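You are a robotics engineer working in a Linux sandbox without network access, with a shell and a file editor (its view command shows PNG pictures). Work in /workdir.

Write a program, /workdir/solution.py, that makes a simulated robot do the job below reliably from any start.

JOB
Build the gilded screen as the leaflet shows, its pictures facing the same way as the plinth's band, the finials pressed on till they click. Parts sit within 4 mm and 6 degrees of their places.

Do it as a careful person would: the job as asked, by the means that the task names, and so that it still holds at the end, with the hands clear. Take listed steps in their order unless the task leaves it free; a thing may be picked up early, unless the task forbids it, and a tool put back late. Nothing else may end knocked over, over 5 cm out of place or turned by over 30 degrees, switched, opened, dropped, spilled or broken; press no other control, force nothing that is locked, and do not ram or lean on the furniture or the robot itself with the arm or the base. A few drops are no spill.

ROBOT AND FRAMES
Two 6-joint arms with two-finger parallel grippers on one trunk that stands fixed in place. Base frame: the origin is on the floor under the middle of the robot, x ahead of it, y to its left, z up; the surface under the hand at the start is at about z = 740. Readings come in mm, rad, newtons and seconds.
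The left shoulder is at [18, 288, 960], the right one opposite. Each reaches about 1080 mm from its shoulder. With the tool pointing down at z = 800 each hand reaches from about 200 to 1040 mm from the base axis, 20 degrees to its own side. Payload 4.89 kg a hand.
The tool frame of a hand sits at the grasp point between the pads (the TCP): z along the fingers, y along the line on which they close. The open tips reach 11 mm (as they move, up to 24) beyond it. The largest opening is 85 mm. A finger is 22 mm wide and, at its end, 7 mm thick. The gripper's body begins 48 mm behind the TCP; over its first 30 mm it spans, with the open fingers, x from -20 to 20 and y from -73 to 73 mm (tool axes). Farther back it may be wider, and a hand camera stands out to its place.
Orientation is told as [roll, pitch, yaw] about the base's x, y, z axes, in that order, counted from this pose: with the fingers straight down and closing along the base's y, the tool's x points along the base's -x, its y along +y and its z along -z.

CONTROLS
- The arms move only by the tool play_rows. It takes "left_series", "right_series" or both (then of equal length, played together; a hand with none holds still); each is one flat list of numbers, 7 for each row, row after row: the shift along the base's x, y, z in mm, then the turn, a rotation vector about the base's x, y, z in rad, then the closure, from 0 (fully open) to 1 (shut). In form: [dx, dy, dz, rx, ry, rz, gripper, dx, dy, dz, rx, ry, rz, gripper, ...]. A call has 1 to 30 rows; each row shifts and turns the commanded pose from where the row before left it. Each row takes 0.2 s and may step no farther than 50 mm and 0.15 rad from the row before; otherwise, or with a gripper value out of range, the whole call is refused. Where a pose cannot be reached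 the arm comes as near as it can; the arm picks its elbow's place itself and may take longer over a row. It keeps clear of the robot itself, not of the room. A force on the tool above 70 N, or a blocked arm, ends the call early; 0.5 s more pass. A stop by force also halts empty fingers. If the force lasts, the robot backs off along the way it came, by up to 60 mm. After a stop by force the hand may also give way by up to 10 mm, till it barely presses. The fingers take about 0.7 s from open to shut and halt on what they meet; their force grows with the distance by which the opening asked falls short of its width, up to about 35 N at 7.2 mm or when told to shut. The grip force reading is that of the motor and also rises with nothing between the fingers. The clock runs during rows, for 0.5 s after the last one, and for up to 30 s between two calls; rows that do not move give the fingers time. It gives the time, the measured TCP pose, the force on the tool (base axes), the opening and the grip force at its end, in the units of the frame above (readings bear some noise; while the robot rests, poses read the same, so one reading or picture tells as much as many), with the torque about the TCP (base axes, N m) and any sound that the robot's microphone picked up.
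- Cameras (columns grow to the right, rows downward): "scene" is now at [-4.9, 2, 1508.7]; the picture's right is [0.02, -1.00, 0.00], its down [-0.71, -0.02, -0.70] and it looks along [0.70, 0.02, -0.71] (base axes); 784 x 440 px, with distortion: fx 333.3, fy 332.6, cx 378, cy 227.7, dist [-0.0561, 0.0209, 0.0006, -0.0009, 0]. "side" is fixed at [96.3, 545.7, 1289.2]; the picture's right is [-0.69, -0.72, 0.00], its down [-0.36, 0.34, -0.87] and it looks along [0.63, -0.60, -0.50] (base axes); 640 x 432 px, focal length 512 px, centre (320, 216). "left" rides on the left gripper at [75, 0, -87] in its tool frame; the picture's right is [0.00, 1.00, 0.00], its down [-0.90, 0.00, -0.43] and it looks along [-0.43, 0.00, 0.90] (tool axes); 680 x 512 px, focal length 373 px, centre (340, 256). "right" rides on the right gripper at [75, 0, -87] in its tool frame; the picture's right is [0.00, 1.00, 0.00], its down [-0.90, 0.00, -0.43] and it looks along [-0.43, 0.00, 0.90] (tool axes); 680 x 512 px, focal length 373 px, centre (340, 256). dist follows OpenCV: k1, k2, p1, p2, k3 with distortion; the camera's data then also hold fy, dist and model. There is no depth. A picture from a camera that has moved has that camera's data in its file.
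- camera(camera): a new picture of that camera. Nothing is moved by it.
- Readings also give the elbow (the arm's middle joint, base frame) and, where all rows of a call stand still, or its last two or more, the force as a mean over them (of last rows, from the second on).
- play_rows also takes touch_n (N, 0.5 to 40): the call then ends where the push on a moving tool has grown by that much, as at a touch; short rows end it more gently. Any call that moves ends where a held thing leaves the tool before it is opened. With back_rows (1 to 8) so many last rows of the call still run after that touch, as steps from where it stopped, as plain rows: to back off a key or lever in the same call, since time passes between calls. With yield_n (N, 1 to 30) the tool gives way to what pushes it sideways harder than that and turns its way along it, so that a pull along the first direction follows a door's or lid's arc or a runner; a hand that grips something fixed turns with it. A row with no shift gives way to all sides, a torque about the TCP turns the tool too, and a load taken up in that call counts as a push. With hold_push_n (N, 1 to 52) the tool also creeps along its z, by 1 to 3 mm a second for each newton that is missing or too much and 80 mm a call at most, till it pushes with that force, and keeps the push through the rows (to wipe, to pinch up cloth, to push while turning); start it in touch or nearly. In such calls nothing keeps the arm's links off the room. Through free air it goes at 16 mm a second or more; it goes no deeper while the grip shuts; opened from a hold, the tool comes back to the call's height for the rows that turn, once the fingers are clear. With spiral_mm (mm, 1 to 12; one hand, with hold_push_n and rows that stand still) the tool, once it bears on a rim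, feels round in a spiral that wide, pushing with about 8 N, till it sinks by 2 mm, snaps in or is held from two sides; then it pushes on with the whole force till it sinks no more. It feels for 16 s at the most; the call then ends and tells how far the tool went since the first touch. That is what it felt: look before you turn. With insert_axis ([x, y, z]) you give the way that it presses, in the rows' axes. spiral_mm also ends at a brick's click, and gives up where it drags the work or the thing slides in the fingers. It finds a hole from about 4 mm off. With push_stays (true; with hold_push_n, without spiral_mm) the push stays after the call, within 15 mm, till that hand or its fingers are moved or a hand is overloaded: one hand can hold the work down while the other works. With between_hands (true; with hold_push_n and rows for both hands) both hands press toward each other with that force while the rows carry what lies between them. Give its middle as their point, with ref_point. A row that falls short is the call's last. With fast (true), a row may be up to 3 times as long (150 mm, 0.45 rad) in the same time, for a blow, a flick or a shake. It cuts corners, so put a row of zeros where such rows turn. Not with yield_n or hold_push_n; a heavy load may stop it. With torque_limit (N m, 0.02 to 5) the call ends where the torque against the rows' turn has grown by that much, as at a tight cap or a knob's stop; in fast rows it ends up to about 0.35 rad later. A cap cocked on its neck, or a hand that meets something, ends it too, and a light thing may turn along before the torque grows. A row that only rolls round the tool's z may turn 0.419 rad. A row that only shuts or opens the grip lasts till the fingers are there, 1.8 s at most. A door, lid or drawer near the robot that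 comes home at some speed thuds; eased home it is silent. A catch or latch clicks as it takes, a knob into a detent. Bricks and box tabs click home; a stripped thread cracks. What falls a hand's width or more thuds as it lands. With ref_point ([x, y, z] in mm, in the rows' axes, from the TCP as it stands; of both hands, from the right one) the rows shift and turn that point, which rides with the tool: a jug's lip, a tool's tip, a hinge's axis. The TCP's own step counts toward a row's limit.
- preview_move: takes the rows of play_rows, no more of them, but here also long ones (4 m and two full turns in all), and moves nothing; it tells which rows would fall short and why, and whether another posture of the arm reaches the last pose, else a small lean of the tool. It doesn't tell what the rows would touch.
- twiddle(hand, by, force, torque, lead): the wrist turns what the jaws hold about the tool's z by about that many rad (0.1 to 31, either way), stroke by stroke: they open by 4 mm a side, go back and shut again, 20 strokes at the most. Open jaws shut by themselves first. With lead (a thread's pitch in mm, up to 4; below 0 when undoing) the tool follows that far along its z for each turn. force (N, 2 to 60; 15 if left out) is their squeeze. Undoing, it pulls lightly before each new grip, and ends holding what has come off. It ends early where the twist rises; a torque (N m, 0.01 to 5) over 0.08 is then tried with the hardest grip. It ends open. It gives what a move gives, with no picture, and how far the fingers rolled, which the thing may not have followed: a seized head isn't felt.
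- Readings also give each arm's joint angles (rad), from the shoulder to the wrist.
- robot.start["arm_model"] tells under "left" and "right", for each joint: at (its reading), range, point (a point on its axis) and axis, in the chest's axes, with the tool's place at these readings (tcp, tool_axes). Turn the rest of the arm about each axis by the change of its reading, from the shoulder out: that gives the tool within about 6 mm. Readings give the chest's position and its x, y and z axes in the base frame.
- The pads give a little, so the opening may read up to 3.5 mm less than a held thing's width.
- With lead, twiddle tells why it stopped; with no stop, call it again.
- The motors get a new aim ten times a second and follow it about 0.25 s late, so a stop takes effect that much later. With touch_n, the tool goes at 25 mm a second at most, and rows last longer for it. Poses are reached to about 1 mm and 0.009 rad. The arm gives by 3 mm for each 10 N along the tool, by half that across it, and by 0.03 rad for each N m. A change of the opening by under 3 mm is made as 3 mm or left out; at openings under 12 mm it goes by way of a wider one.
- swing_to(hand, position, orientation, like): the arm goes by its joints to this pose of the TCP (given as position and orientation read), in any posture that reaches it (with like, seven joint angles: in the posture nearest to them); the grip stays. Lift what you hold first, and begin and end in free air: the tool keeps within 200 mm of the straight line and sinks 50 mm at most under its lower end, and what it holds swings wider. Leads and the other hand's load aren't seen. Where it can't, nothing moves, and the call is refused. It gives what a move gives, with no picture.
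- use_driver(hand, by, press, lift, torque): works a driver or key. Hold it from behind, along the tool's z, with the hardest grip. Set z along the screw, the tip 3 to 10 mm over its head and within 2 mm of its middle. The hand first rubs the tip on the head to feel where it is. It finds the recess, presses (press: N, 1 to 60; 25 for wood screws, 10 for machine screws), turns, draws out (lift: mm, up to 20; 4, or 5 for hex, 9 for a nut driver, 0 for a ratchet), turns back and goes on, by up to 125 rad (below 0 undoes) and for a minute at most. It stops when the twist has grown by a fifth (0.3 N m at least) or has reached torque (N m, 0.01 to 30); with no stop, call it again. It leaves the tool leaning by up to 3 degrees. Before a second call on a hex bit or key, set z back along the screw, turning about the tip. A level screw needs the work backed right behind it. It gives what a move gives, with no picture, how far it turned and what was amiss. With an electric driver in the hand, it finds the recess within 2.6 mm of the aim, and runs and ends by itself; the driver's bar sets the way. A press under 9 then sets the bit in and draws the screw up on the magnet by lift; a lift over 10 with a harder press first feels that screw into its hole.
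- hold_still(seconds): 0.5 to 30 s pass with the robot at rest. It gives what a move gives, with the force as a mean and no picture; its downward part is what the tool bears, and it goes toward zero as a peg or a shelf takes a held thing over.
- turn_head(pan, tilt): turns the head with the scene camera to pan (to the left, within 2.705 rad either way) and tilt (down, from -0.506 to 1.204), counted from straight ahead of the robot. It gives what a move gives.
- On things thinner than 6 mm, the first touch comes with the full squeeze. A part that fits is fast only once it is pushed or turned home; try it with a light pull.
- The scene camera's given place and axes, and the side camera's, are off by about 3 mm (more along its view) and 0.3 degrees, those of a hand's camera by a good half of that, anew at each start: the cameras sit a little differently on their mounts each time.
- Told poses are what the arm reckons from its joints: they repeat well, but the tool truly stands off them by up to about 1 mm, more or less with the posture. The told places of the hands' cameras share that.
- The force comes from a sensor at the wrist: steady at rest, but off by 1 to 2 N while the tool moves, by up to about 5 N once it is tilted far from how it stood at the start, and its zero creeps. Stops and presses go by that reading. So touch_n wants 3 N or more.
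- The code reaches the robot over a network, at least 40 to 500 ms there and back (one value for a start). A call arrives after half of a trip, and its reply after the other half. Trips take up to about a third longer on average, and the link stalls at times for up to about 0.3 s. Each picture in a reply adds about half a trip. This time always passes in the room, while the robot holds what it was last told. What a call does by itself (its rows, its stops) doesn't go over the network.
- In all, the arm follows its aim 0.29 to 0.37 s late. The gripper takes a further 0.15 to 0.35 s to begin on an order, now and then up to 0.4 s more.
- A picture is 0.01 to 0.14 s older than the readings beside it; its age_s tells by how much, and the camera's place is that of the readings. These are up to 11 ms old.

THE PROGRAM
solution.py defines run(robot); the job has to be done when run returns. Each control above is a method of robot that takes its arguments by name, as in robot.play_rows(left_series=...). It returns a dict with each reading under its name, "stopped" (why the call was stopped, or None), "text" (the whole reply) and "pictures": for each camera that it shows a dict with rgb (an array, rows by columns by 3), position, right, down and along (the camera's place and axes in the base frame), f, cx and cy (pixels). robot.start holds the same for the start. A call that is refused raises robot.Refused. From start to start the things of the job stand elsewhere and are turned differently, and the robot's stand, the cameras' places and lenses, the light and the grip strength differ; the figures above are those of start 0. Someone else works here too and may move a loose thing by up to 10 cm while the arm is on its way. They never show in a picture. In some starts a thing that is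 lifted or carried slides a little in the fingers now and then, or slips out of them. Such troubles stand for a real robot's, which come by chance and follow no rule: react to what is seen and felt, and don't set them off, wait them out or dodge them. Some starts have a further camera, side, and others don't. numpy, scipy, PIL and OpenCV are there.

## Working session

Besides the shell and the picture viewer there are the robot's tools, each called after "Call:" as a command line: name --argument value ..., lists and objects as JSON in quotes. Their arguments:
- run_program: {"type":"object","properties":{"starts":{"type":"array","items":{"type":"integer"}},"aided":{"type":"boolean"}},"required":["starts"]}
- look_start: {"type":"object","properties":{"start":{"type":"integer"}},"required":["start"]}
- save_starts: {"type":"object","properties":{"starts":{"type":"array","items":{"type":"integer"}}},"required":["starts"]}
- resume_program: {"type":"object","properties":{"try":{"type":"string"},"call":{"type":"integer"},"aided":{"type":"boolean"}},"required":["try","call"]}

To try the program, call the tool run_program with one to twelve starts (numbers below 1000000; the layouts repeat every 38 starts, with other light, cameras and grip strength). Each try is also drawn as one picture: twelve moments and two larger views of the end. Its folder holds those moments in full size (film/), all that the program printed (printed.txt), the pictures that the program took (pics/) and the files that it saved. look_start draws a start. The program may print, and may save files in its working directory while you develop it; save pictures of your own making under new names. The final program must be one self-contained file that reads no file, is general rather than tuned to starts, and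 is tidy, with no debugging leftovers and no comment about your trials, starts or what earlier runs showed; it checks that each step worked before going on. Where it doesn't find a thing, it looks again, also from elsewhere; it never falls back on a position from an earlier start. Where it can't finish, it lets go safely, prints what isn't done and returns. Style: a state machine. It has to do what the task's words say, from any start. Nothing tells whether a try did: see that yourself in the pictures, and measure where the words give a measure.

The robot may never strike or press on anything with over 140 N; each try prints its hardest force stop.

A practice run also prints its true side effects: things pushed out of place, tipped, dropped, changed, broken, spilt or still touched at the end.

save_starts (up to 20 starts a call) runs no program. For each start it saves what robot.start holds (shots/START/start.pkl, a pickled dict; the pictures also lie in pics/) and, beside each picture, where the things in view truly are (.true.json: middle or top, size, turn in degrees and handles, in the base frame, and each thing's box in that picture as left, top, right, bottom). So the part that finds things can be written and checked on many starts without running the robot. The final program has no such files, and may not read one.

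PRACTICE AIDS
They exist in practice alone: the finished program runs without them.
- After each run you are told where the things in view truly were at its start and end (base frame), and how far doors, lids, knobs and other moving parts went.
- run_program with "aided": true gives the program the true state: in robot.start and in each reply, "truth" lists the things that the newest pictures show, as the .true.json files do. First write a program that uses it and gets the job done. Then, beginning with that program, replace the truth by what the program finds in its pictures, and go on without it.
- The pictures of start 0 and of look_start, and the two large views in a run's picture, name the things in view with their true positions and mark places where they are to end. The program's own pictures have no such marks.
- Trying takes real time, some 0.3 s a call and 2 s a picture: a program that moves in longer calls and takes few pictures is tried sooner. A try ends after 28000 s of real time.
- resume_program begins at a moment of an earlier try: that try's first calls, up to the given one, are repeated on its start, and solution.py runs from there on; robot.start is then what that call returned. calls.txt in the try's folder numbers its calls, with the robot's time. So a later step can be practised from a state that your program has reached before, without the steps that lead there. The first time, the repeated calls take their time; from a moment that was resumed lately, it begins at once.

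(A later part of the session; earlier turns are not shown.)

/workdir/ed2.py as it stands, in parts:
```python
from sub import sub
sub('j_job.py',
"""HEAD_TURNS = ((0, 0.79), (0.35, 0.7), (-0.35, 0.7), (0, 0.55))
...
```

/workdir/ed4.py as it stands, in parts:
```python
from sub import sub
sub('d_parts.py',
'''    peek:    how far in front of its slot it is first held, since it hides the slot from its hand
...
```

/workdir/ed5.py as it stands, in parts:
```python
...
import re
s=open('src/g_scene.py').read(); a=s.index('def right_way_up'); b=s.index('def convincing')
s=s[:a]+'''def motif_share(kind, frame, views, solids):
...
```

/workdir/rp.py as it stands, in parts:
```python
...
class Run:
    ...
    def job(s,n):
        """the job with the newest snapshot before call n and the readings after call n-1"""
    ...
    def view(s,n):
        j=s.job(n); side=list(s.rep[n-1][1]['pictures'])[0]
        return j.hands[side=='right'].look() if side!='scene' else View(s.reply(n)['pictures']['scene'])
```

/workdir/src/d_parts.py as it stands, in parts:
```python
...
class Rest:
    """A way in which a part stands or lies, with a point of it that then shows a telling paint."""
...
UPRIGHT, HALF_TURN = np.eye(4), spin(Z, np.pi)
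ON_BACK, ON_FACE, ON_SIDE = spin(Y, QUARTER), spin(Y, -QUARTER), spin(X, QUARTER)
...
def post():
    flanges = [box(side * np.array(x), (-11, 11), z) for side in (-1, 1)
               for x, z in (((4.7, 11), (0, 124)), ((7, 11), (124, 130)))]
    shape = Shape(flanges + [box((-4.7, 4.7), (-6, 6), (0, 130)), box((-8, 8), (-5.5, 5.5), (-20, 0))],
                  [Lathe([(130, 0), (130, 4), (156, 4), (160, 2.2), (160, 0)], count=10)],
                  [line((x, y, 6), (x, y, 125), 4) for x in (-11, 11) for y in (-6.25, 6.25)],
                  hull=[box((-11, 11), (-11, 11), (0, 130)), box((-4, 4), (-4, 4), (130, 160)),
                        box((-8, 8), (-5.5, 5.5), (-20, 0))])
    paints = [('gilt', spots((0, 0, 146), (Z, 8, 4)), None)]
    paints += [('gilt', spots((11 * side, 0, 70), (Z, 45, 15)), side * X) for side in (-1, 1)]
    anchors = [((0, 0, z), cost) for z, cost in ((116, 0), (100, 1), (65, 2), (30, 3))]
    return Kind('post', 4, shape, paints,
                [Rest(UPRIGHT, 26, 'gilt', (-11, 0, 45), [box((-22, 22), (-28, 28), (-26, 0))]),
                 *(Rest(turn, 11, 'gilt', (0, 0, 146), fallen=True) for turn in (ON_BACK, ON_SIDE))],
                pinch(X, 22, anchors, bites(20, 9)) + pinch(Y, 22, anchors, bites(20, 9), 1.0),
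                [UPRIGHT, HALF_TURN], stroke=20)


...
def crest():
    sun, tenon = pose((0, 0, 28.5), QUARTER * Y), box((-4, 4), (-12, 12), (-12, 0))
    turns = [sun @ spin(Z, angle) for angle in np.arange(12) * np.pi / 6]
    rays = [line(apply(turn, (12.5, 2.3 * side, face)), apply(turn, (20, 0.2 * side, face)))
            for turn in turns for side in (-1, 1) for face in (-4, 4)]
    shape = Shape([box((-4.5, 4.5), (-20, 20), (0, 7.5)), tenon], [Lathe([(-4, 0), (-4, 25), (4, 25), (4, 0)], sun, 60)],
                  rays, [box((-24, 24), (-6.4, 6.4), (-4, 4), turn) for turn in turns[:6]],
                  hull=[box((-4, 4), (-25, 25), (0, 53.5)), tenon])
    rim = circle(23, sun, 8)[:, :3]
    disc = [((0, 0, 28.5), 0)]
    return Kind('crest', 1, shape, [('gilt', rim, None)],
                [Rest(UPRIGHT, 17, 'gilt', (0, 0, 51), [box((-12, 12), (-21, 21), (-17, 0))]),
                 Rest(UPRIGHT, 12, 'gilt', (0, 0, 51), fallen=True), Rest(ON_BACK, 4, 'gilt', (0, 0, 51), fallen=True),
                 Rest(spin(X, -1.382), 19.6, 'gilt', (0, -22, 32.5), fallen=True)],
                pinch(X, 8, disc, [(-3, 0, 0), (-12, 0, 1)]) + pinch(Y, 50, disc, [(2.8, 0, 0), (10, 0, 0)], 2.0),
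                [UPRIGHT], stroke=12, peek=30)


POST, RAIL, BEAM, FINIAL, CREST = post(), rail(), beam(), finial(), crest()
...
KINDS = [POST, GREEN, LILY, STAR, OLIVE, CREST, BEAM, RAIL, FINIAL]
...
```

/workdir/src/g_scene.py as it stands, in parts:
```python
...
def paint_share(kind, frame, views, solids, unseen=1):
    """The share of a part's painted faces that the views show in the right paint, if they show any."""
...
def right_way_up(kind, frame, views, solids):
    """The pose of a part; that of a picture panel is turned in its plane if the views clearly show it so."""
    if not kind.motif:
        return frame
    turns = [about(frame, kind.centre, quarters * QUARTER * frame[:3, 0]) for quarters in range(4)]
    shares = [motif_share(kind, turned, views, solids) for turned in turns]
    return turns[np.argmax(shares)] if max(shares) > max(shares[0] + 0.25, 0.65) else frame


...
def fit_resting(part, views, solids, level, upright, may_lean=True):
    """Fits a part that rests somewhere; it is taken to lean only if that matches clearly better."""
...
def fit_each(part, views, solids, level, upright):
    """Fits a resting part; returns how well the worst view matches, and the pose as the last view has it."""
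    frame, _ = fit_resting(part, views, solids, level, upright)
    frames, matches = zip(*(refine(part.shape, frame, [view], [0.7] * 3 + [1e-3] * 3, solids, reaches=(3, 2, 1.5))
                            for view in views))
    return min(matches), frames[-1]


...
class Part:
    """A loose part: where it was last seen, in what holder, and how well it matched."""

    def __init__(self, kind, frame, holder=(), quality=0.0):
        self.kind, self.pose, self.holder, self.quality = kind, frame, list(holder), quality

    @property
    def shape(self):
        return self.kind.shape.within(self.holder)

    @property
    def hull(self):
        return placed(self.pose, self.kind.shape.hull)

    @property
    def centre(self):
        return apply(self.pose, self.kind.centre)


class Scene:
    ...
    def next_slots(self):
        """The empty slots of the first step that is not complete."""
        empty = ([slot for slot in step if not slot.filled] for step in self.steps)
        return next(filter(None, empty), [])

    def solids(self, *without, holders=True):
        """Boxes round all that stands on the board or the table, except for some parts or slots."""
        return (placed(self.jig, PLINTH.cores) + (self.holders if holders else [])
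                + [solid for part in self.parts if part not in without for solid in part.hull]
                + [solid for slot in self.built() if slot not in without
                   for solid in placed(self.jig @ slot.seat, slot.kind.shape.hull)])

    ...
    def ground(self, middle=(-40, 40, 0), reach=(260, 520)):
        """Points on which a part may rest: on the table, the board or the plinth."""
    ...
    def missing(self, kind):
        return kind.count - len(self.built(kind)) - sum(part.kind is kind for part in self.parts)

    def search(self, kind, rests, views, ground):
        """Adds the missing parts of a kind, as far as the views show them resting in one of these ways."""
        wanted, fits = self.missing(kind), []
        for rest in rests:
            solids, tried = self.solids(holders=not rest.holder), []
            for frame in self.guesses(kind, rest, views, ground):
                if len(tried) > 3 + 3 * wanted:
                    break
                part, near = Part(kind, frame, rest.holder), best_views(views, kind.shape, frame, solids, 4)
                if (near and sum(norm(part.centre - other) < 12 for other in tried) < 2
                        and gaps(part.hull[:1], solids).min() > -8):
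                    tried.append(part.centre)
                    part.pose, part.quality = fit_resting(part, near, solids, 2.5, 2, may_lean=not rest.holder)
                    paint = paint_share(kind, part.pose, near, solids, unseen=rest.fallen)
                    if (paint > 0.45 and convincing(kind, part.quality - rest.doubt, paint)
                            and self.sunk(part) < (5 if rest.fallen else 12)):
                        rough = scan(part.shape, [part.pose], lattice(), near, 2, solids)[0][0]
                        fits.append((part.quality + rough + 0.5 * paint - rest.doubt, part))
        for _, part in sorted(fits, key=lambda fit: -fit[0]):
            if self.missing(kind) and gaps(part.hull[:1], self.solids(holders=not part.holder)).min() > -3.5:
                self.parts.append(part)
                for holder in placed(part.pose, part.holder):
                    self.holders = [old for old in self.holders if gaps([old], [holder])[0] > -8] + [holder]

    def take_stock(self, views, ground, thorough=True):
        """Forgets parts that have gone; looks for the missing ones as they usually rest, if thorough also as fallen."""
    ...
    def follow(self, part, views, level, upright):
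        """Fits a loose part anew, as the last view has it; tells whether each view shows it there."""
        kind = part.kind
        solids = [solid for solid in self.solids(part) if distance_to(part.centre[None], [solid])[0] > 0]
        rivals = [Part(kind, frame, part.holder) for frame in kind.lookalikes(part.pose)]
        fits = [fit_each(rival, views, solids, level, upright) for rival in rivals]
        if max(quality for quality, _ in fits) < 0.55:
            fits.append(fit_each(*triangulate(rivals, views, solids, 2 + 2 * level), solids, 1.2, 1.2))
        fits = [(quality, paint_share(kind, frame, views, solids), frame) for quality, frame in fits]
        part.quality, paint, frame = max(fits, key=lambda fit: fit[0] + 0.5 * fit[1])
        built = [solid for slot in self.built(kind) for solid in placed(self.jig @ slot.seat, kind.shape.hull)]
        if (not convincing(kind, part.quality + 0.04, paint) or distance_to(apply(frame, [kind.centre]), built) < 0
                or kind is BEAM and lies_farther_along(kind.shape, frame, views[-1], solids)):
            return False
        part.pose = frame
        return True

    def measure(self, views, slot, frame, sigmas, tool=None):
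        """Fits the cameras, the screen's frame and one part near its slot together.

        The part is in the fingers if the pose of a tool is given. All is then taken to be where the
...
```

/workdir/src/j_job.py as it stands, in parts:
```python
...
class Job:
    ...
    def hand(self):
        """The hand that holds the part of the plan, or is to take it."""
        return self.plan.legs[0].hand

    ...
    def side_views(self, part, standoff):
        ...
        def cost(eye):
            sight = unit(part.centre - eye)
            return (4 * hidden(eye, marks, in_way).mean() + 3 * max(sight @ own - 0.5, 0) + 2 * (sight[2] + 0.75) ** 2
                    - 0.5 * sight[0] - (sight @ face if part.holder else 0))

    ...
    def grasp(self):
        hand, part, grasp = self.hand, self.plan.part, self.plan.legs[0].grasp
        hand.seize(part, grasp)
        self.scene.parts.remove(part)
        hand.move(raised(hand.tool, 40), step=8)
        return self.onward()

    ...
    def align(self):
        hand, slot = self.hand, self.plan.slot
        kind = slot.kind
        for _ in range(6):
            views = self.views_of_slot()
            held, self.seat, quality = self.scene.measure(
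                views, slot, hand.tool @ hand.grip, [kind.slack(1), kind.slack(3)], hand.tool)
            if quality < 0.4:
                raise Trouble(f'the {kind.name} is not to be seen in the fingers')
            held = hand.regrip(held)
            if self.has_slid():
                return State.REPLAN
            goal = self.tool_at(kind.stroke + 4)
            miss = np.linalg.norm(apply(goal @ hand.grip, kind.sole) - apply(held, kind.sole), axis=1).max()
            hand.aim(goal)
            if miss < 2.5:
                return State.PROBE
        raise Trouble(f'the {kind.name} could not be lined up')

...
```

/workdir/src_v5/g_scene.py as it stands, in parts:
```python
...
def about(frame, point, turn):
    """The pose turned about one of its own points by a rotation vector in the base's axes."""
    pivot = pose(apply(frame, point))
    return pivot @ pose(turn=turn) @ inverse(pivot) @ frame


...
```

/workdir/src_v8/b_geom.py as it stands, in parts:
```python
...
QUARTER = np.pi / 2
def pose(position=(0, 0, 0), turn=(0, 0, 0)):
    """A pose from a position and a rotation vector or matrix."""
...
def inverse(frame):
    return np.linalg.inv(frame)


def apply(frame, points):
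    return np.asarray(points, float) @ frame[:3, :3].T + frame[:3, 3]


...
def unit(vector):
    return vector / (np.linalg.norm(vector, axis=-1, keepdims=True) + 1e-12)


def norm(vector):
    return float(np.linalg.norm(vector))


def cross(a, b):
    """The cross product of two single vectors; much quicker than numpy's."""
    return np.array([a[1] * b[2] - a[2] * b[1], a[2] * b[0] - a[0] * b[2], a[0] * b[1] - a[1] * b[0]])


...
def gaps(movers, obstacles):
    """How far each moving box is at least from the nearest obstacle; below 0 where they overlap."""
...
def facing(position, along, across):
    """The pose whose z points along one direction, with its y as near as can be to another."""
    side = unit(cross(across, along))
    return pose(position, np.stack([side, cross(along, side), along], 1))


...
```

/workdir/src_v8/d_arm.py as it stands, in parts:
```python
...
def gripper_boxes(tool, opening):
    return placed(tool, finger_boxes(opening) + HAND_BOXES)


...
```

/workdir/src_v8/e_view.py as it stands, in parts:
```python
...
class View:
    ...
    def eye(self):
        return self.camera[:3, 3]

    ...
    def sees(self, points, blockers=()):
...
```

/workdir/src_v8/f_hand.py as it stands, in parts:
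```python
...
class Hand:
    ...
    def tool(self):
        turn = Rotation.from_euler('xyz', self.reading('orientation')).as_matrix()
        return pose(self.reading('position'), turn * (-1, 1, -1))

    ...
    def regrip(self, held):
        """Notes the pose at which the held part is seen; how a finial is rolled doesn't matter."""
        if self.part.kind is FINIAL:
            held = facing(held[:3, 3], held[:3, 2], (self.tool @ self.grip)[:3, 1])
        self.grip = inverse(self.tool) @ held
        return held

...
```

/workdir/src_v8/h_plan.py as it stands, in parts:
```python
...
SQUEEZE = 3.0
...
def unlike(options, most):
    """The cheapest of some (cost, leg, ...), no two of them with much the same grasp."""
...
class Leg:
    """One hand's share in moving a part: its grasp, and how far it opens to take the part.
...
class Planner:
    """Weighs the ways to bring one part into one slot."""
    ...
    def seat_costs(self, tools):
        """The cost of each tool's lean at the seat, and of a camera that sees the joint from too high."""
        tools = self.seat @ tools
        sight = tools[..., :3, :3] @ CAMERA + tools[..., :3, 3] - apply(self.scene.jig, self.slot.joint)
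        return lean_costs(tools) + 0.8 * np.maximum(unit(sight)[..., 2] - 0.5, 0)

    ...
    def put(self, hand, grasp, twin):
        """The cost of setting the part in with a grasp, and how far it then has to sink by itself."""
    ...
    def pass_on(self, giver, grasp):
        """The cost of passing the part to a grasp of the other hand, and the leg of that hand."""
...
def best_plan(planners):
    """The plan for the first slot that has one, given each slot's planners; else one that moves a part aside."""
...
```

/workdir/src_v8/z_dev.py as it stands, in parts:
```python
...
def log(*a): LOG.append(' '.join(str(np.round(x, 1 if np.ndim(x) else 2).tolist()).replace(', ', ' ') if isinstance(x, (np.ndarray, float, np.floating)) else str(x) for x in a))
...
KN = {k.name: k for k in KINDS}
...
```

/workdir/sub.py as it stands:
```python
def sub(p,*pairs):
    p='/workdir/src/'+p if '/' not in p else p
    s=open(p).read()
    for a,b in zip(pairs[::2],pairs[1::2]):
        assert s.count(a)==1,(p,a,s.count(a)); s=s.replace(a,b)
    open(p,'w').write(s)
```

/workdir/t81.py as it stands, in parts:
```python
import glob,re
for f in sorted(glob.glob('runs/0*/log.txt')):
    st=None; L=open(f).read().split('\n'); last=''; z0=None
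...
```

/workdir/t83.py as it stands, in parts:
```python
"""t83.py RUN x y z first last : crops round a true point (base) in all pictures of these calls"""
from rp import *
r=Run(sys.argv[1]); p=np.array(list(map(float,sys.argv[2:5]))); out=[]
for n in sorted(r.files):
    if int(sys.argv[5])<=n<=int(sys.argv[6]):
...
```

```bash
cd /workdir && cat > ed6.py <<'EOF'
from sub import sub
sub('g_scene.py',
'''            return False
        part.pose = frame
        return True
''','''            return False
        part.pose = right_way_up(kind, frame, views, solids)
        if part.pose is not frame:
            part.holder = []
            part.quality, part.pose = fit_each(part, views, solids, 2, 2)
        return True
''')
sub('j_job.py',
'''            held = hand.regrip(held)
''','''            held = hand.regrip(right_way_up(kind, held, views, self.scene.solids()))
''',
'''(sight @ face if part.holder else 0))''','''(sight @ face if part.holder or part.kind.motif else 0))''')
EOF
python ed6.py; export OMP_NUM_THREADS=1; cat > t86.py <<'EOF'
"""t86.py RUN kind first last : redo the first search after a call"""
from rp import *
import re
for spec in sys.argv[1:]:
    name,kn,a=spec.split(':'); kind=[k for k in KINDS if k.name.startswith(kn)][0]; r=Run(name); L=open(r.dir+'/log.txt').read()
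    m=re.search(r'^SEARCH call %s .*?\n(.*?)^[A-Z_]+ call'%a,L,re.S|re.M); calls=list(map(int,re.findall(r'#(\d+) camera',m[1])))
    j=r.job(calls[0]); s=j.scene; views=[r.view(c) for c in calls]
    lost=re.findall(r'plan .*? from (\[.*?\])',L[:m.start()])[-1]; lost=np.array(list(map(float,lost[1:-1].split())))
    s.parts.remove(min((p for p in s.parts if p.kind is kind),key=lambda p:norm(apply(inverse(s.jig),p.centre)-lost)))
    A=sum(np.eye(3)-np.outer(d,d) for d in [v.camera[:3,2] for v in views]); mid=np.linalg.solve(A,sum((np.eye(3)-np.outer(v.camera[:3,2],v.camera[:3,2]))@v.eye for v in views))
    old=list(s.parts); t=time.time(); s.take_stock(views,s.ground(apply(inverse(s.jig),mid),(170,170))); print(spec,'%.0fs'%(time.time()-t),'missing',s.missing(kind))
    for p in s.parts:
        if p not in old:
            print('  ',p.kind.name,p.centre.round(),'x',p.pose[:3,0].round(2),'z',p.pose[:3,2].round(2),round(p.quality,2),'holder' if p.holder else '')
            if p.kind is kind:
                t=time.time(); slot=[x for x in s.next_slots() if x.kind is kind][0]
                for sq in (0,SQUEEZE):
                    plan=best_plan([[Planner(j.hands,s,p,slot,sq)]])
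                    if plan: break
                print('   plan',plan and (round(plan.cost,1),[l.hand.side for l in plan.legs],plan.twin is not None),'%.0fs'%(time.time()-t))
EOF
for s in 170 172 174 177 178 180 181; do grep -A12 "  DROP " runs/027_start$s/log.txt | grep -E "  DROP|^SEARCH" | awk -v s=$s '/DROP/{k=$2} /SEARCH/{printf "027_start%s:%s:%s ", s,k,$3}'; done; echo
(timeout 550 python t86.py 027_start171:crest:800 027_start171:crest:936 027_start173:crest:664 027_start175:green:309 > /tmp/a.txt 2>&1 & timeout 550 python t86.py 027_start179:star:453 027_start179:star:499 027_start179:star:644 027_start182:post:187 > /tmp/b.txt 2>&1; wait); cat /tmp/a.txt /tmp/b.txt
```

```text
027_start170:rail:305 027_start170:lily:424 027_start172:rail:354 027_start172:finial:612 027_start174:post:91 027_start174:rail:365 027_start177:post:149 027_start177:rail:418 027_start178:star:488 027_start180:beam:508 027_start180:finial:598 027_start181:rail:378 027_start181:olive:526 
027_start171:crest:800 4s missing 0
   crest [ 647. -244.  783.] x [-1.  0. -0.] z [-0.   -0.88  0.47] 0.65 
   plan (np.float64(1.6), ['right'], True) 0s
027_start171:crest:936 5s missing 0
   crest [597.  14. 774.] x [-0. -1.  0.] z [0.98 0.   0.18] 0.51 
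   plan (np.float64(0.3), ['left'], False) 8s
027_start173:crest:664 5s missing 0
   crest [ 602. -139.  776.] x [1.   0.02 0.  ] z [-0.02  0.98  0.18] 0.58 
   plan (np.float64(0.3), ['right'], False) 7s
027_start175:green:309 5s missing 0
   green panel [ 713. -318.  757.] x [ 0. -0. -1.] z [ 1. -0.  0.] 0.78 
   plan (np.float64(4.7), ['right'], False) 16s
027_start179:star:453 9s missing 0
   star panel [ 672. -308.  784.] x [ 1.    0.02 -0.  ] z [ 0. -0.  1.] 0.46 holder
   plan (np.float64(1.2), ['right'], True) 0s
   finial [537. -75. 760.] x [-0.02 -0.09 -1.  ] z [-0.18 -0.98  0.09] 0.75 
027_start179:star:499 7s missing 0
   star panel [511. 237. 783.] x [0. 1. 0.] z [ 0. -0.  1.] 0.49 holder
   plan (np.float64(1.2), ['right'], True) 1s
027_start179:star:644 9s missing 0
   star panel [ 487. -283.  784.] x [ 0. -1. -0.] z [-0. -0.  1.] 0.51 holder
   plan (np.float64(1.2), ['left'], True) 1s
027_start182:post:187 8s missing 0
   post [735. 121. 761.] x [ 1.   -0.07  0.  ] z [-0.07 -1.   -0.  ] 0.6 
   plan None 4s
```

```bash
cd /workdir && export OMP_NUM_THREADS=1; cat > t87.py <<'EOF'
from rp import *
r=Run('027_start173'); j=r.job(664); s=j.scene
p=[p for p in s.parts if p.kind is CREST][0]; p.holder=[]
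p.pose=facing((602,-139,776),unit(np.array([-0.02,0.98,0.18])),cross(unit(np.array([-0.02,0.98,0.18])),X))@pose(-CREST.centre)
pl=Planner(j.hands,s,p,s.steps[-1][0]); ang=lambda g:(round(np.degrees(np.arctan2(-g.tool[1,2],-g.tool[2,2]))),g.width,round(g.cost,1))
print([(round(c,1),l[0].hand.side[0],ang(l[0].grasp)) for c,l in pl.starts])
options = [(cost + putting, Leg(hand, grasp), sink) for grasp, cost in zip(pl.kind.grasps, pl.costs + pl.seat_costs(pl.tools)) if cost < 4 for hand in pl.hands for putting, sink in [pl.put(hand, grasp, UPRIGHT)]]
E=unlike(options,20); print([(round(c,1),l.hand.side[0],ang(l.grasp)) for c,l,_ in E])
print(sorted({(h.hand.side[0],ang(h.grasp)) for c,h,_ in options if c<99}))
for c,l in pl.starts:
  for c2,l2,_ in E:
    if l2.hand is not l[0].hand:
        g=gaps(gripper_boxes(l[0].grasp.tool,l[0].grasp.width),gripper_boxes(l2.grasp.tool,26)).min()
        if g>2: print(ang(l[0].grasp),ang(l2.grasp),round(g,1),pl.pass_on(l[0],l2.grasp)[0])
EOF
python t87.py | sed 's/np.float64//g' | head -40
```

```text
[((0.3), 'r', (-90, 8, 0.0)), ((0.3), 'r', (-90, 8, 0.0)), ((0.4), 'l', (-90, 8, 0.0)), ((0.4), 'l', (-90, 8, 0.0)), ((0.4), 'r', (-105, 8, 0.0)), ((0.4), 'r', (-105, 8, 0.0)), ((0.5), 'l', (-75, 8, 0.0)), ((0.5), 'r', (-75, 8, 0.0)), ((0.5), 'l', (-75, 8, 0.0)), ((0.5), 'r', (-75, 8, 0.0)), ((0.6), 'r', (-120, 8, 0.0)), ((0.6), 'r', (-120, 8, 0.0)), ((0.8), 'l', (-105, 8, 0.0)), ((0.8), 'l', (-105, 8, 0.0)), ((1.2), 'r', (-135, 8, 0.0))]
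[((1.1), 'l', (15, 8, 0.0)), ((1.1), 'r', (15, 8, 0.0)), ((1.1), 'l', (-15, 8, 0.0)), ((1.1), 'r', (-15, 8, 0.0)), ((1.1), 'l', (30, 8, 0.0)), ((1.1), 'l', (-30, 8, 0.0)), ((1.1), 'r', (-30, 8, 0.0)), ((1.2), 'l', (0, 8, 0.0)), ((1.2), 'r', (0, 8, 0.0)), ((1.2), 'l', (0, 8, 0.0)), ((1.2), 'r', (0, 8, 0.0)), ((1.3), 'l', (-15, 8, 0.0)), ((1.3), 'r', (-15, 8, 0.0)), ((1.3), 'l', (15, 8, 0.0)), ((1.3), 'r', (15, 8, 0.0)), ((1.4), 'r', (-45, 8, 0.0)), ((1.4), 'l', (45, 8, 0.0)), ((1.4), 'l', (-30, 8, 0.0)), ((1.4), 'r', (-30, 8, 0.0)), ((1.4), 'l', (30, 8, 0.0)), ((1.8), 'r', (-45, 8, 0.0)), ((1.8), 'l', (45, 8, 0.0)), ((3.9), 'l', (-45, 8, 0.0)), ((4.3), 'l', (-45, 8, 0.0))]
[('l', (-45, 8, 0.0)), ('l', (-30, 8, 0.0)), ('l', (-30, 8, 1.0)), ('l', (-15, 8, 0.0)), ('l', (-15, 8, 1.0)), ('l', (0, 8, 0.0)), ('l', (0, 8, 1.0)), ('l', (15, 8, 0.0)), ('l', (15, 8, 1.0)), ('l', (30, 8, 0.0)), ('l', (30, 8, 1.0)), ('l', (45, 8, 0.0)), ('l', (45, 8, 1.0)), ('r', (-45, 8, 0.0)), ('r', (-45, 8, 1.0)), ('r', (-30, 8, 0.0)), ('r', (-30, 8, 1.0)), ('r', (-15, 8, 0.0)), ('r', (-15, 8, 1.0)), ('r', (0, 8, 0.0)), ('r', (0, 8, 1.0)), ('r', (15, 8, 0.0)), ('r', (15, 8, 1.0))]
(-120, 8, 0.0) (45, 8, 0.0) 3.8 inf
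(-120, 8, 0.0) (45, 8, 0.0) 3.8 inf
(-120, 8, 0.0) (45, 8, 0.0) 3.8 inf
(-120, 8, 0.0) (45, 8, 0.0) 3.8 inf
(-135, 8, 0.0) (30, 8, 0.0) 3.8 inf
(-135, 8, 0.0) (45, 8, 0.0) 6.6 inf
(-135, 8, 0.0) (30, 8, 0.0) 3.8 inf
(-135, 8, 0.0) (45, 8, 0.0) 6.6 inf
```

```bash
cd /workdir && export OMP_NUM_THREADS=1; python - <<'EOF'
from sub import sub
sub('d_parts.py','[(-3, 0, 0), (-12, 0, 1)]','[(-3, 0, 0), (-15.5, 0, 1)]')
EOF
(timeout 570 python t86.py 027_start171:crest:936 027_start173:crest:664 027_start170:rail:305 027_start170:lily:424 027_start172:rail:354 027_start172:finial:612 027_start174:post:91 027_start174:rail:365 > /tmp/a.txt 2>&1 & timeout 570 python t86.py 027_start177:post:149 027_start177:rail:418 027_start178:star:488 027_start180:beam:508 027_start180:finial:598 027_start181:rail:378 027_start181:olive:526 > /tmp/b.txt 2>&1; wait); cat /tmp/a.txt /tmp/b.txt | sed 's/np.float64//g'
```

```text
027_start171:crest:936 5s missing 0
   crest [597.  14. 774.] x [-0. -1.  0.] z [0.98 0.   0.18] 0.51 
   plan ((5.6), ['right', 'left'], True) 14s
027_start173:crest:664 5s missing 0
   crest [ 602. -139.  776.] x [1.   0.02 0.  ] z [-0.02  0.98  0.18] 0.58 
   plan ((5.6), ['right', 'left'], True) 13s
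027_start170:rail:305 6s missing 0
   rail [593. 357. 760.] x [-0.97  0.26  0.  ] z [ 0. -0.  1.] 0.6 
   plan ((3.1), ['left'], True) 2s
027_start170:lily:424 5s missing 0
   lily panel [ 704. -316.  804.] x [ 1.   -0.01  0.  ] z [-0.  0.  1.] 0.57 holder
   plan ((1.2), ['right'], True) 0s
027_start172:rail:354 7s missing 0
   rail [588. 176. 759.] x [ 1.   -0.08  0.  ] z [-0.  0.  1.] 0.51 
   plan ((3.8), ['left'], True) 3s
027_start172:finial:612 3s missing 0
   finial [567. 134. 760.] x [-0.05 -0.07 -1.  ] z [-0.56 -0.82  0.09] 0.61 
   plan ((3.6), ['left'], True) 3s
027_start174:post:91 5s missing 0
   post [805. 189. 838.] x [ 0.99 -0.14  0.  ] z [-0.  0.  1.] 0.4 holder
   plan ((3.0), ['left'], True) 0s
027_start174:rail:365 13s missing 0
   rail [704. 193. 761.] x [ 0.48  0.87 -0.1 ] z [0.09 0.07 0.99] 0.54 
   plan ((3.2), ['left'], True) 3s
027_start177:post:149 12s missing 0
   post [692. 223. 837.] x [1. 0. 0.] z [-0.  0.  1.] 0.47 holder
   plan ((1.8), ['left'], True) 1s
   rail [578. 229. 760.] x [-0.97  0.21  0.08] z [0.09 0.04 0.99] 0.51 
027_start177:rail:418 6s missing 0
   rail [ 574. -161.  759.] x [-0.24 -0.97  0.  ] z [0. 0. 1.] 0.65 
   plan ((3.1), ['left'], True) 3s
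027_start178:star:488 4s missing 0
   star panel [ 850. -324.  805.] x [ 1. -0. -0.] z [0. 0. 1.] 0.6 holder
   plan ((1.2), ['right'], True) 0s
027_start180:beam:508 8s missing 0
   beam [520.  32. 761.] x [-1.    0.09  0.  ] z [ 0. -0.  1.] 0.46 
   plan ((2.3), ['left'], True) 1s
027_start180:finial:598 2s missing 0
   finial [484. 152. 763.] x [ 0.05  0.07 -1.  ] z [0.53 0.85 0.09] 0.53 
   plan ((3.6), ['left'], True) 2s
027_start181:rail:378 4s missing 0
   rail [ 587. -125.  760.] x [ 1.    0.04 -0.05] z [ 0.05 -0.01  1.  ] 0.57 
   plan ((3.2), ['left'], True) 4s
027_start181:olive:526 10s missing 0
   olive panel [683. -57. 821.] x [-0.92 -0.38  0.  ] z [ 0. -0.  1.] 0.71 
   plan ((2.5), ['left'], True) 3s
```

```bash
cd /workdir && export OMP_NUM_THREADS=1; cat > ed7.py <<'EOF'
from sub import sub
sub('d_parts.py',
'''                 *(Rest(turn, 11, 'gilt', (0, 0, 146), fallen=True) for turn in (ON_BACK, ON_SIDE))],''',
'''                 Rest(UPRIGHT, 20, 'gilt', (0, 0, 146), fallen=True),
                 *(Rest(turn, 11, 'gilt', (0, 0, 146), fallen=True) for turn in (ON_BACK, ON_SIDE))],''')
sub('g_scene.py',
'''    """The pose of a part; that of a picture panel is turned in its plane if the views clearly show it so."""''',
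'''    """The pose of a part; that of a picture panel is turned round if the views clearly show it so."""''',
'''    turns = [about(frame, kind.centre, quarters * QUARTER * frame[:3, 0]) for quarters in range(4)]
''','''    turns = [about(frame @ facing, kind.centre, quarters * QUARTER * frame[:3, 0])
             for facing in (UPRIGHT, HALF_TURN) for quarters in range(4)]
'''.replace('facing','side'),
'''    @property
    def centre(self):
        return apply(self.pose, self.kind.centre)
''','''    @property
    def centre(self):
        return apply(self.pose, self.kind.centre)

    def read_motif(self, views, solids):
        """Turns the part as its picture shows; one that stands turned is in no holder."""
        frame = right_way_up(self.kind, self.pose, views, solids)
        if frame is not self.pose:
            self.pose, self.holder = frame, []
            self.pose, self.quality = fit_resting(self, views, solids, 2, 2)
''',
'''        part.pose = right_way_up(kind, frame, views, solids)
        if part.pose is not frame:
            part.holder = []
            part.quality, part.pose = fit_each(part, views, solids, 2, 2)
''','''        part.pose = frame
        part.read_motif(views, solids)
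''',
'''                    paint = paint_share(kind, part.pose, near, solids, unseen=rest.fallen)
''','''                    part.read_motif(near, solids)
                    paint = paint_share(kind, part.pose, near, solids, unseen=rest.fallen)
''')
EOF
python ed7.py; grep -A14 "  DROP olive" runs/027_start181/log.txt | grep -v "^   #" | cut -c1-150;  grep -m3 -A1 "search olive" runs/027_start181/log.txt | cut -c1-120
(timeout 570 python t86.py 027_start179:star:453 027_start179:star:499 027_start179:star:644 027_start174:post:91 > /tmp/a.txt 2>&1 & timeout 570 python t86.py 027_start177:post:149 027_start178:star:488 027_start181:olive:526 027_start170:lily:424 > /tmp/b.txt 2>&1; wait); cat /tmp/a.txt /tmp/b.txt | sed 's/np.float64//g'; python t83.py 027_start181 683 -57 821 526 540 60
```

```text
  DROP olive panel [23.8 -246.9 68.5]
  TROUBLE the olive panel slipped out of the right hand
  PRINT While trying to bring the part over its slot: the olive panel slipped out of the right hand.
RECOVER call 524 t 1336.0 real 3423
  PRINT Looking for the olive panel again.
SEARCH call 526 t 1341.9 real 3427
  search olive panel False [([40.0, -245.0, 11.0], 0.64)] 1s
  search crest False [([-75.0, -345.0, 14.0], 0.67)] 1s
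--
  search olive panel False [] 1s
  search olive panel False [] 1s
  search olive panel True [] 5s
027_start179:star:453 8s missing 0
   star panel [ 672. -308.  784.] x [ 1.    0.02 -0.  ] z [ 0. -0.  1.] 0.46 holder
   plan ((1.2), ['right'], True) 0s
   finial [537. -75. 760.] x [-0.02 -0.09 -1.  ] z [-0.18 -0.98  0.09] 0.75 
027_start179:star:499 7s missing 0
   star panel [511. 237. 783.] x [0. 1. 0.] z [ 0. -0.  1.] 0.49 holder
   plan ((1.2), ['right'], True) 1s
027_start179:star:644 8s missing 0
   star panel [ 487. -283.  784.] x [ 0. -1. -0.] z [-0. -0.  1.] 0.51 holder
   plan ((1.2), ['left'], True) 1s
027_start174:post:91 8s missing 0
   post [805. 189. 838.] x [ 0.99 -0.14  0.  ] z [-0.  0.  1.] 0.4 holder
   plan ((3.0), ['left'], True) 0s
027_start177:post:149 12s missing 0
   post [692. 223. 837.] x [1. 0. 0.] z [-0.  0.  1.] 0.47 holder
   plan ((1.8), ['left'], True) 1s
   rail [578. 229. 760.] x [-0.97  0.21  0.08] z [0.09 0.04 0.99] 0.51 
027_start178:star:488 4s missing 0
   star panel [ 850. -324.  805.] x [ 1. -0. -0.] z [0. 0. 1.] 0.6 holder
   plan ((1.2), ['right'], True) 0s
027_start181:olive:526 11s missing 0
   olive panel [683. -57. 821.] x [-0.92 -0.38  0.  ] z [ 0. -0.  1.] 0.71 
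   plan ((2.5), ['left'], True) 3s
027_start170:lily:424 5s missing 0
   lily panel [ 704. -316.  804.] x [ 1.   -0.01  0.  ] z [-0.  0.  1.] 0.57 holder
   plan ((1.2), ['right'], True) 0sTraceback (most recent call last):
  File "/workdir/t83.py", line 11, in <module>
    mont([im for d,im in sorted(out,key=lambda e:e[0])[:4]],sys.argv[8] if len(sys.argv)>8 else 'v/o.png',4,1,False)
    ~~~~^^^^^^^^^^^^^^^^^^^^^^^^^^^^^^^^^^^^^^^^^^^^^^^^^^^^^^^^^^^^^^^^^^^^^^^^^^^^^^^^^^^^^^^^^^^^^^^^^^^^^^^^^^^^
  File "/workdir/mont.py", line 10, in mont
    h=max(i.shape[0] for i in ims); w=max(i.shape[1] for i in ims)
ValueError: max() iterable argument is empty
```

View /workdir/v/o.png

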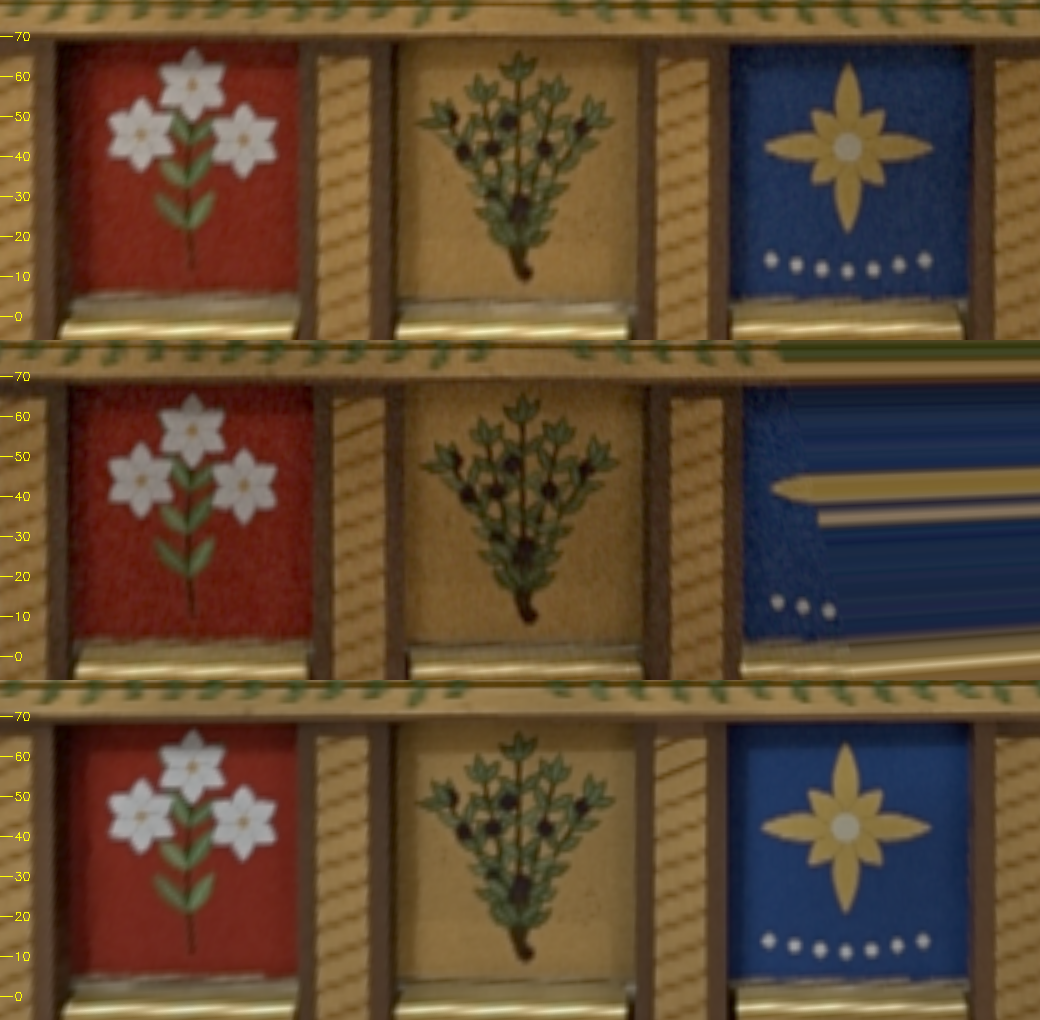

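```bash
cd /workdir && export OMP_NUM_THREADS=1; python - <<'EOF'
from sub import sub
sub('g_scene.py',
'''                if (near and sum(norm(part.centre - other) < 12 for other in tried) < 2
                        and gaps(part.hull[:1], solids).min() > -8):''',
'''                if (any(view.sees(part.centre[None])[0] for view in near) and gaps(part.hull[:1], solids).min() > -8
                        and sum(norm(part.centre - other) < 12 for other in tried) < 2):''')
EOF
cat > t88.py <<'EOF'
"""redo all first searches of some runs; print where the result differs"""
from rp import *
import re
half=int(sys.argv[1]); names=[f[5:-8] for f in sorted(glob.glob('runs/0*/log.txt')) if f[5:8] in sys.argv[2:]][half::2]
for name in names:
  L=open(f'runs/{name}/log.txt').read(); r=None
  for m in re.finditer(r'^SEARCH call (\d+) .*?\n(.*?)^(?=[A-Z_]+ call)',L,re.S|re.M):
    r=r or Run(name); calls=list(map(int,re.findall(r'#(\d+) camera',m[2])))
    kn,lost=re.findall(r'plan (.*?) -?\d.*? from (\[.*?\])',L[:m.start()])[-1]; kind=KN[kn]; lost=np.array(list(map(float,lost[1:-1].split())))
    j=r.job(calls[0]); s=j.scene; views=[r.view(c) for c in calls]; mine=[p for p in s.parts if p.kind is kind]
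    if not mine: continue
    s.parts.remove(min(mine,key=lambda p:norm(apply(inverse(s.jig),p.centre)-lost)))
    A=sum(np.eye(3)-np.outer(d,d) for d in [v.camera[:3,2] for v in views]); mid=np.linalg.lstsq(A,sum((np.eye(3)-np.outer(v.camera[:3,2],v.camera[:3,2]))@v.eye for v in views),rcond=None)[0]
    old=list(s.parts); s.take_stock(views,s.ground(apply(inverse(s.jig),mid),(170,170)))
    new=[(p.kind.name,apply(inverse(s.jig),p.centre).round(),round(p.quality,2),bool(p.holder)) for p in s.parts if p not in old]
    was={k:eval(v) for k,v in re.findall(r'search (.*?) (?:True|False|) (\[.*\]) \d+s',m[2])}
    diff=[n for n in new if not any(norm(n[1]-np.array(c))<8 for c,q in was.get(n[0],[]))]
    gone=[(k,c,q) for k,v in was.items() for c,q in v if not any(p.kind.name==k and norm(apply(inverse(s.jig),p.centre)-c)<10 for p in s.parts)]
    print(name[:3],name[9:],m[1],kn,'same' if not diff and not gone else f'NEW {diff} GONE {gone}'.replace('np.float64','').replace('array',''),flush=True)
EOF
(python t88.py 0 020 022 023 027 > /tmp/a.txt 2>&1 & python t88.py 1 020 022 023 027 > /tmp/b.txt 2>&1; wait); cat /tmp/a.txt /tmp/b.txt | grep -c same;  cat /tmp/a.txt /tmp/b.txt | grep -v same | sort | cut -c1-230
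```

```text
105
022 123 61 post NEW [('post', ([-151., -215.,  -20.]), (0.63), False)] GONE []
022 124 379 post NEW [] GONE [('rail', [373.0, 275.0, -32.0], 0.58), ('rail', [-11.0, 413.0, -17.0], 0.42), ('rail', [-3.0, 266.0, -20.0], 0.59), ('finial', [-119.0, 381.0, -18.0], 0.6), ('finial', [80.0, 181.0, -20.0], 0.64), ('f
023 123 335 rail NEW [('crest', ([ 20., -62.,  25.]), (0.79), False)] GONE [('crest', [-73.0, -348.0, 13.0], 0.4)]
027 171 800 crest NEW [('crest', ([ -68., -299.,    2.]), (0.65), False)] GONE []
027 171 936 crest NEW [('crest', ([-117.,  -41.,   -7.]), (0.51), False)] GONE []
027 173 664 crest NEW [('crest', ([ -61., -193.,   -5.]), (0.58), False)] GONE []
027 175 309 green panel NEW [('green panel', ([ -51., -223.,  -26.]), (0.78), False)] GONE [('green panel', [-52.0, -232.0, -1.0], 0.45)]
027 175 324 green panel NEW [('green panel', ([ -51., -223.,  -27.]), (0.77), False)] GONE [('green panel', [-49.0, -234.0, -2.0], 0.42)]
027 175 338 green panel NEW [('green panel', ([ -51., -223.,  -27.]), (0.75), False)] GONE [('green panel', [-47.0, -217.0, -4.0], 0.41)]
027 175 401 green panel NEW [('green panel', ([ -50., -222.,  -27.]), (0.77), False)] GONE [('green panel', [-49.0, -217.0, -1.0], 0.45)]
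027 175 431 green panel NEW [('green panel', ([ -49., -235.,   -1.]), (0.42), True)] GONE [('green panel', [-49.0, -217.0, -1.0], 0.44)]
027 175 494 green panel NEW [('green panel', ([ -46., -226.,   -3.]), (0.38), True)] GONE []
027 179 698 star panel NEW [('star panel', ([-97., 202.,  10.]), (0.55), False)] GONE []
```

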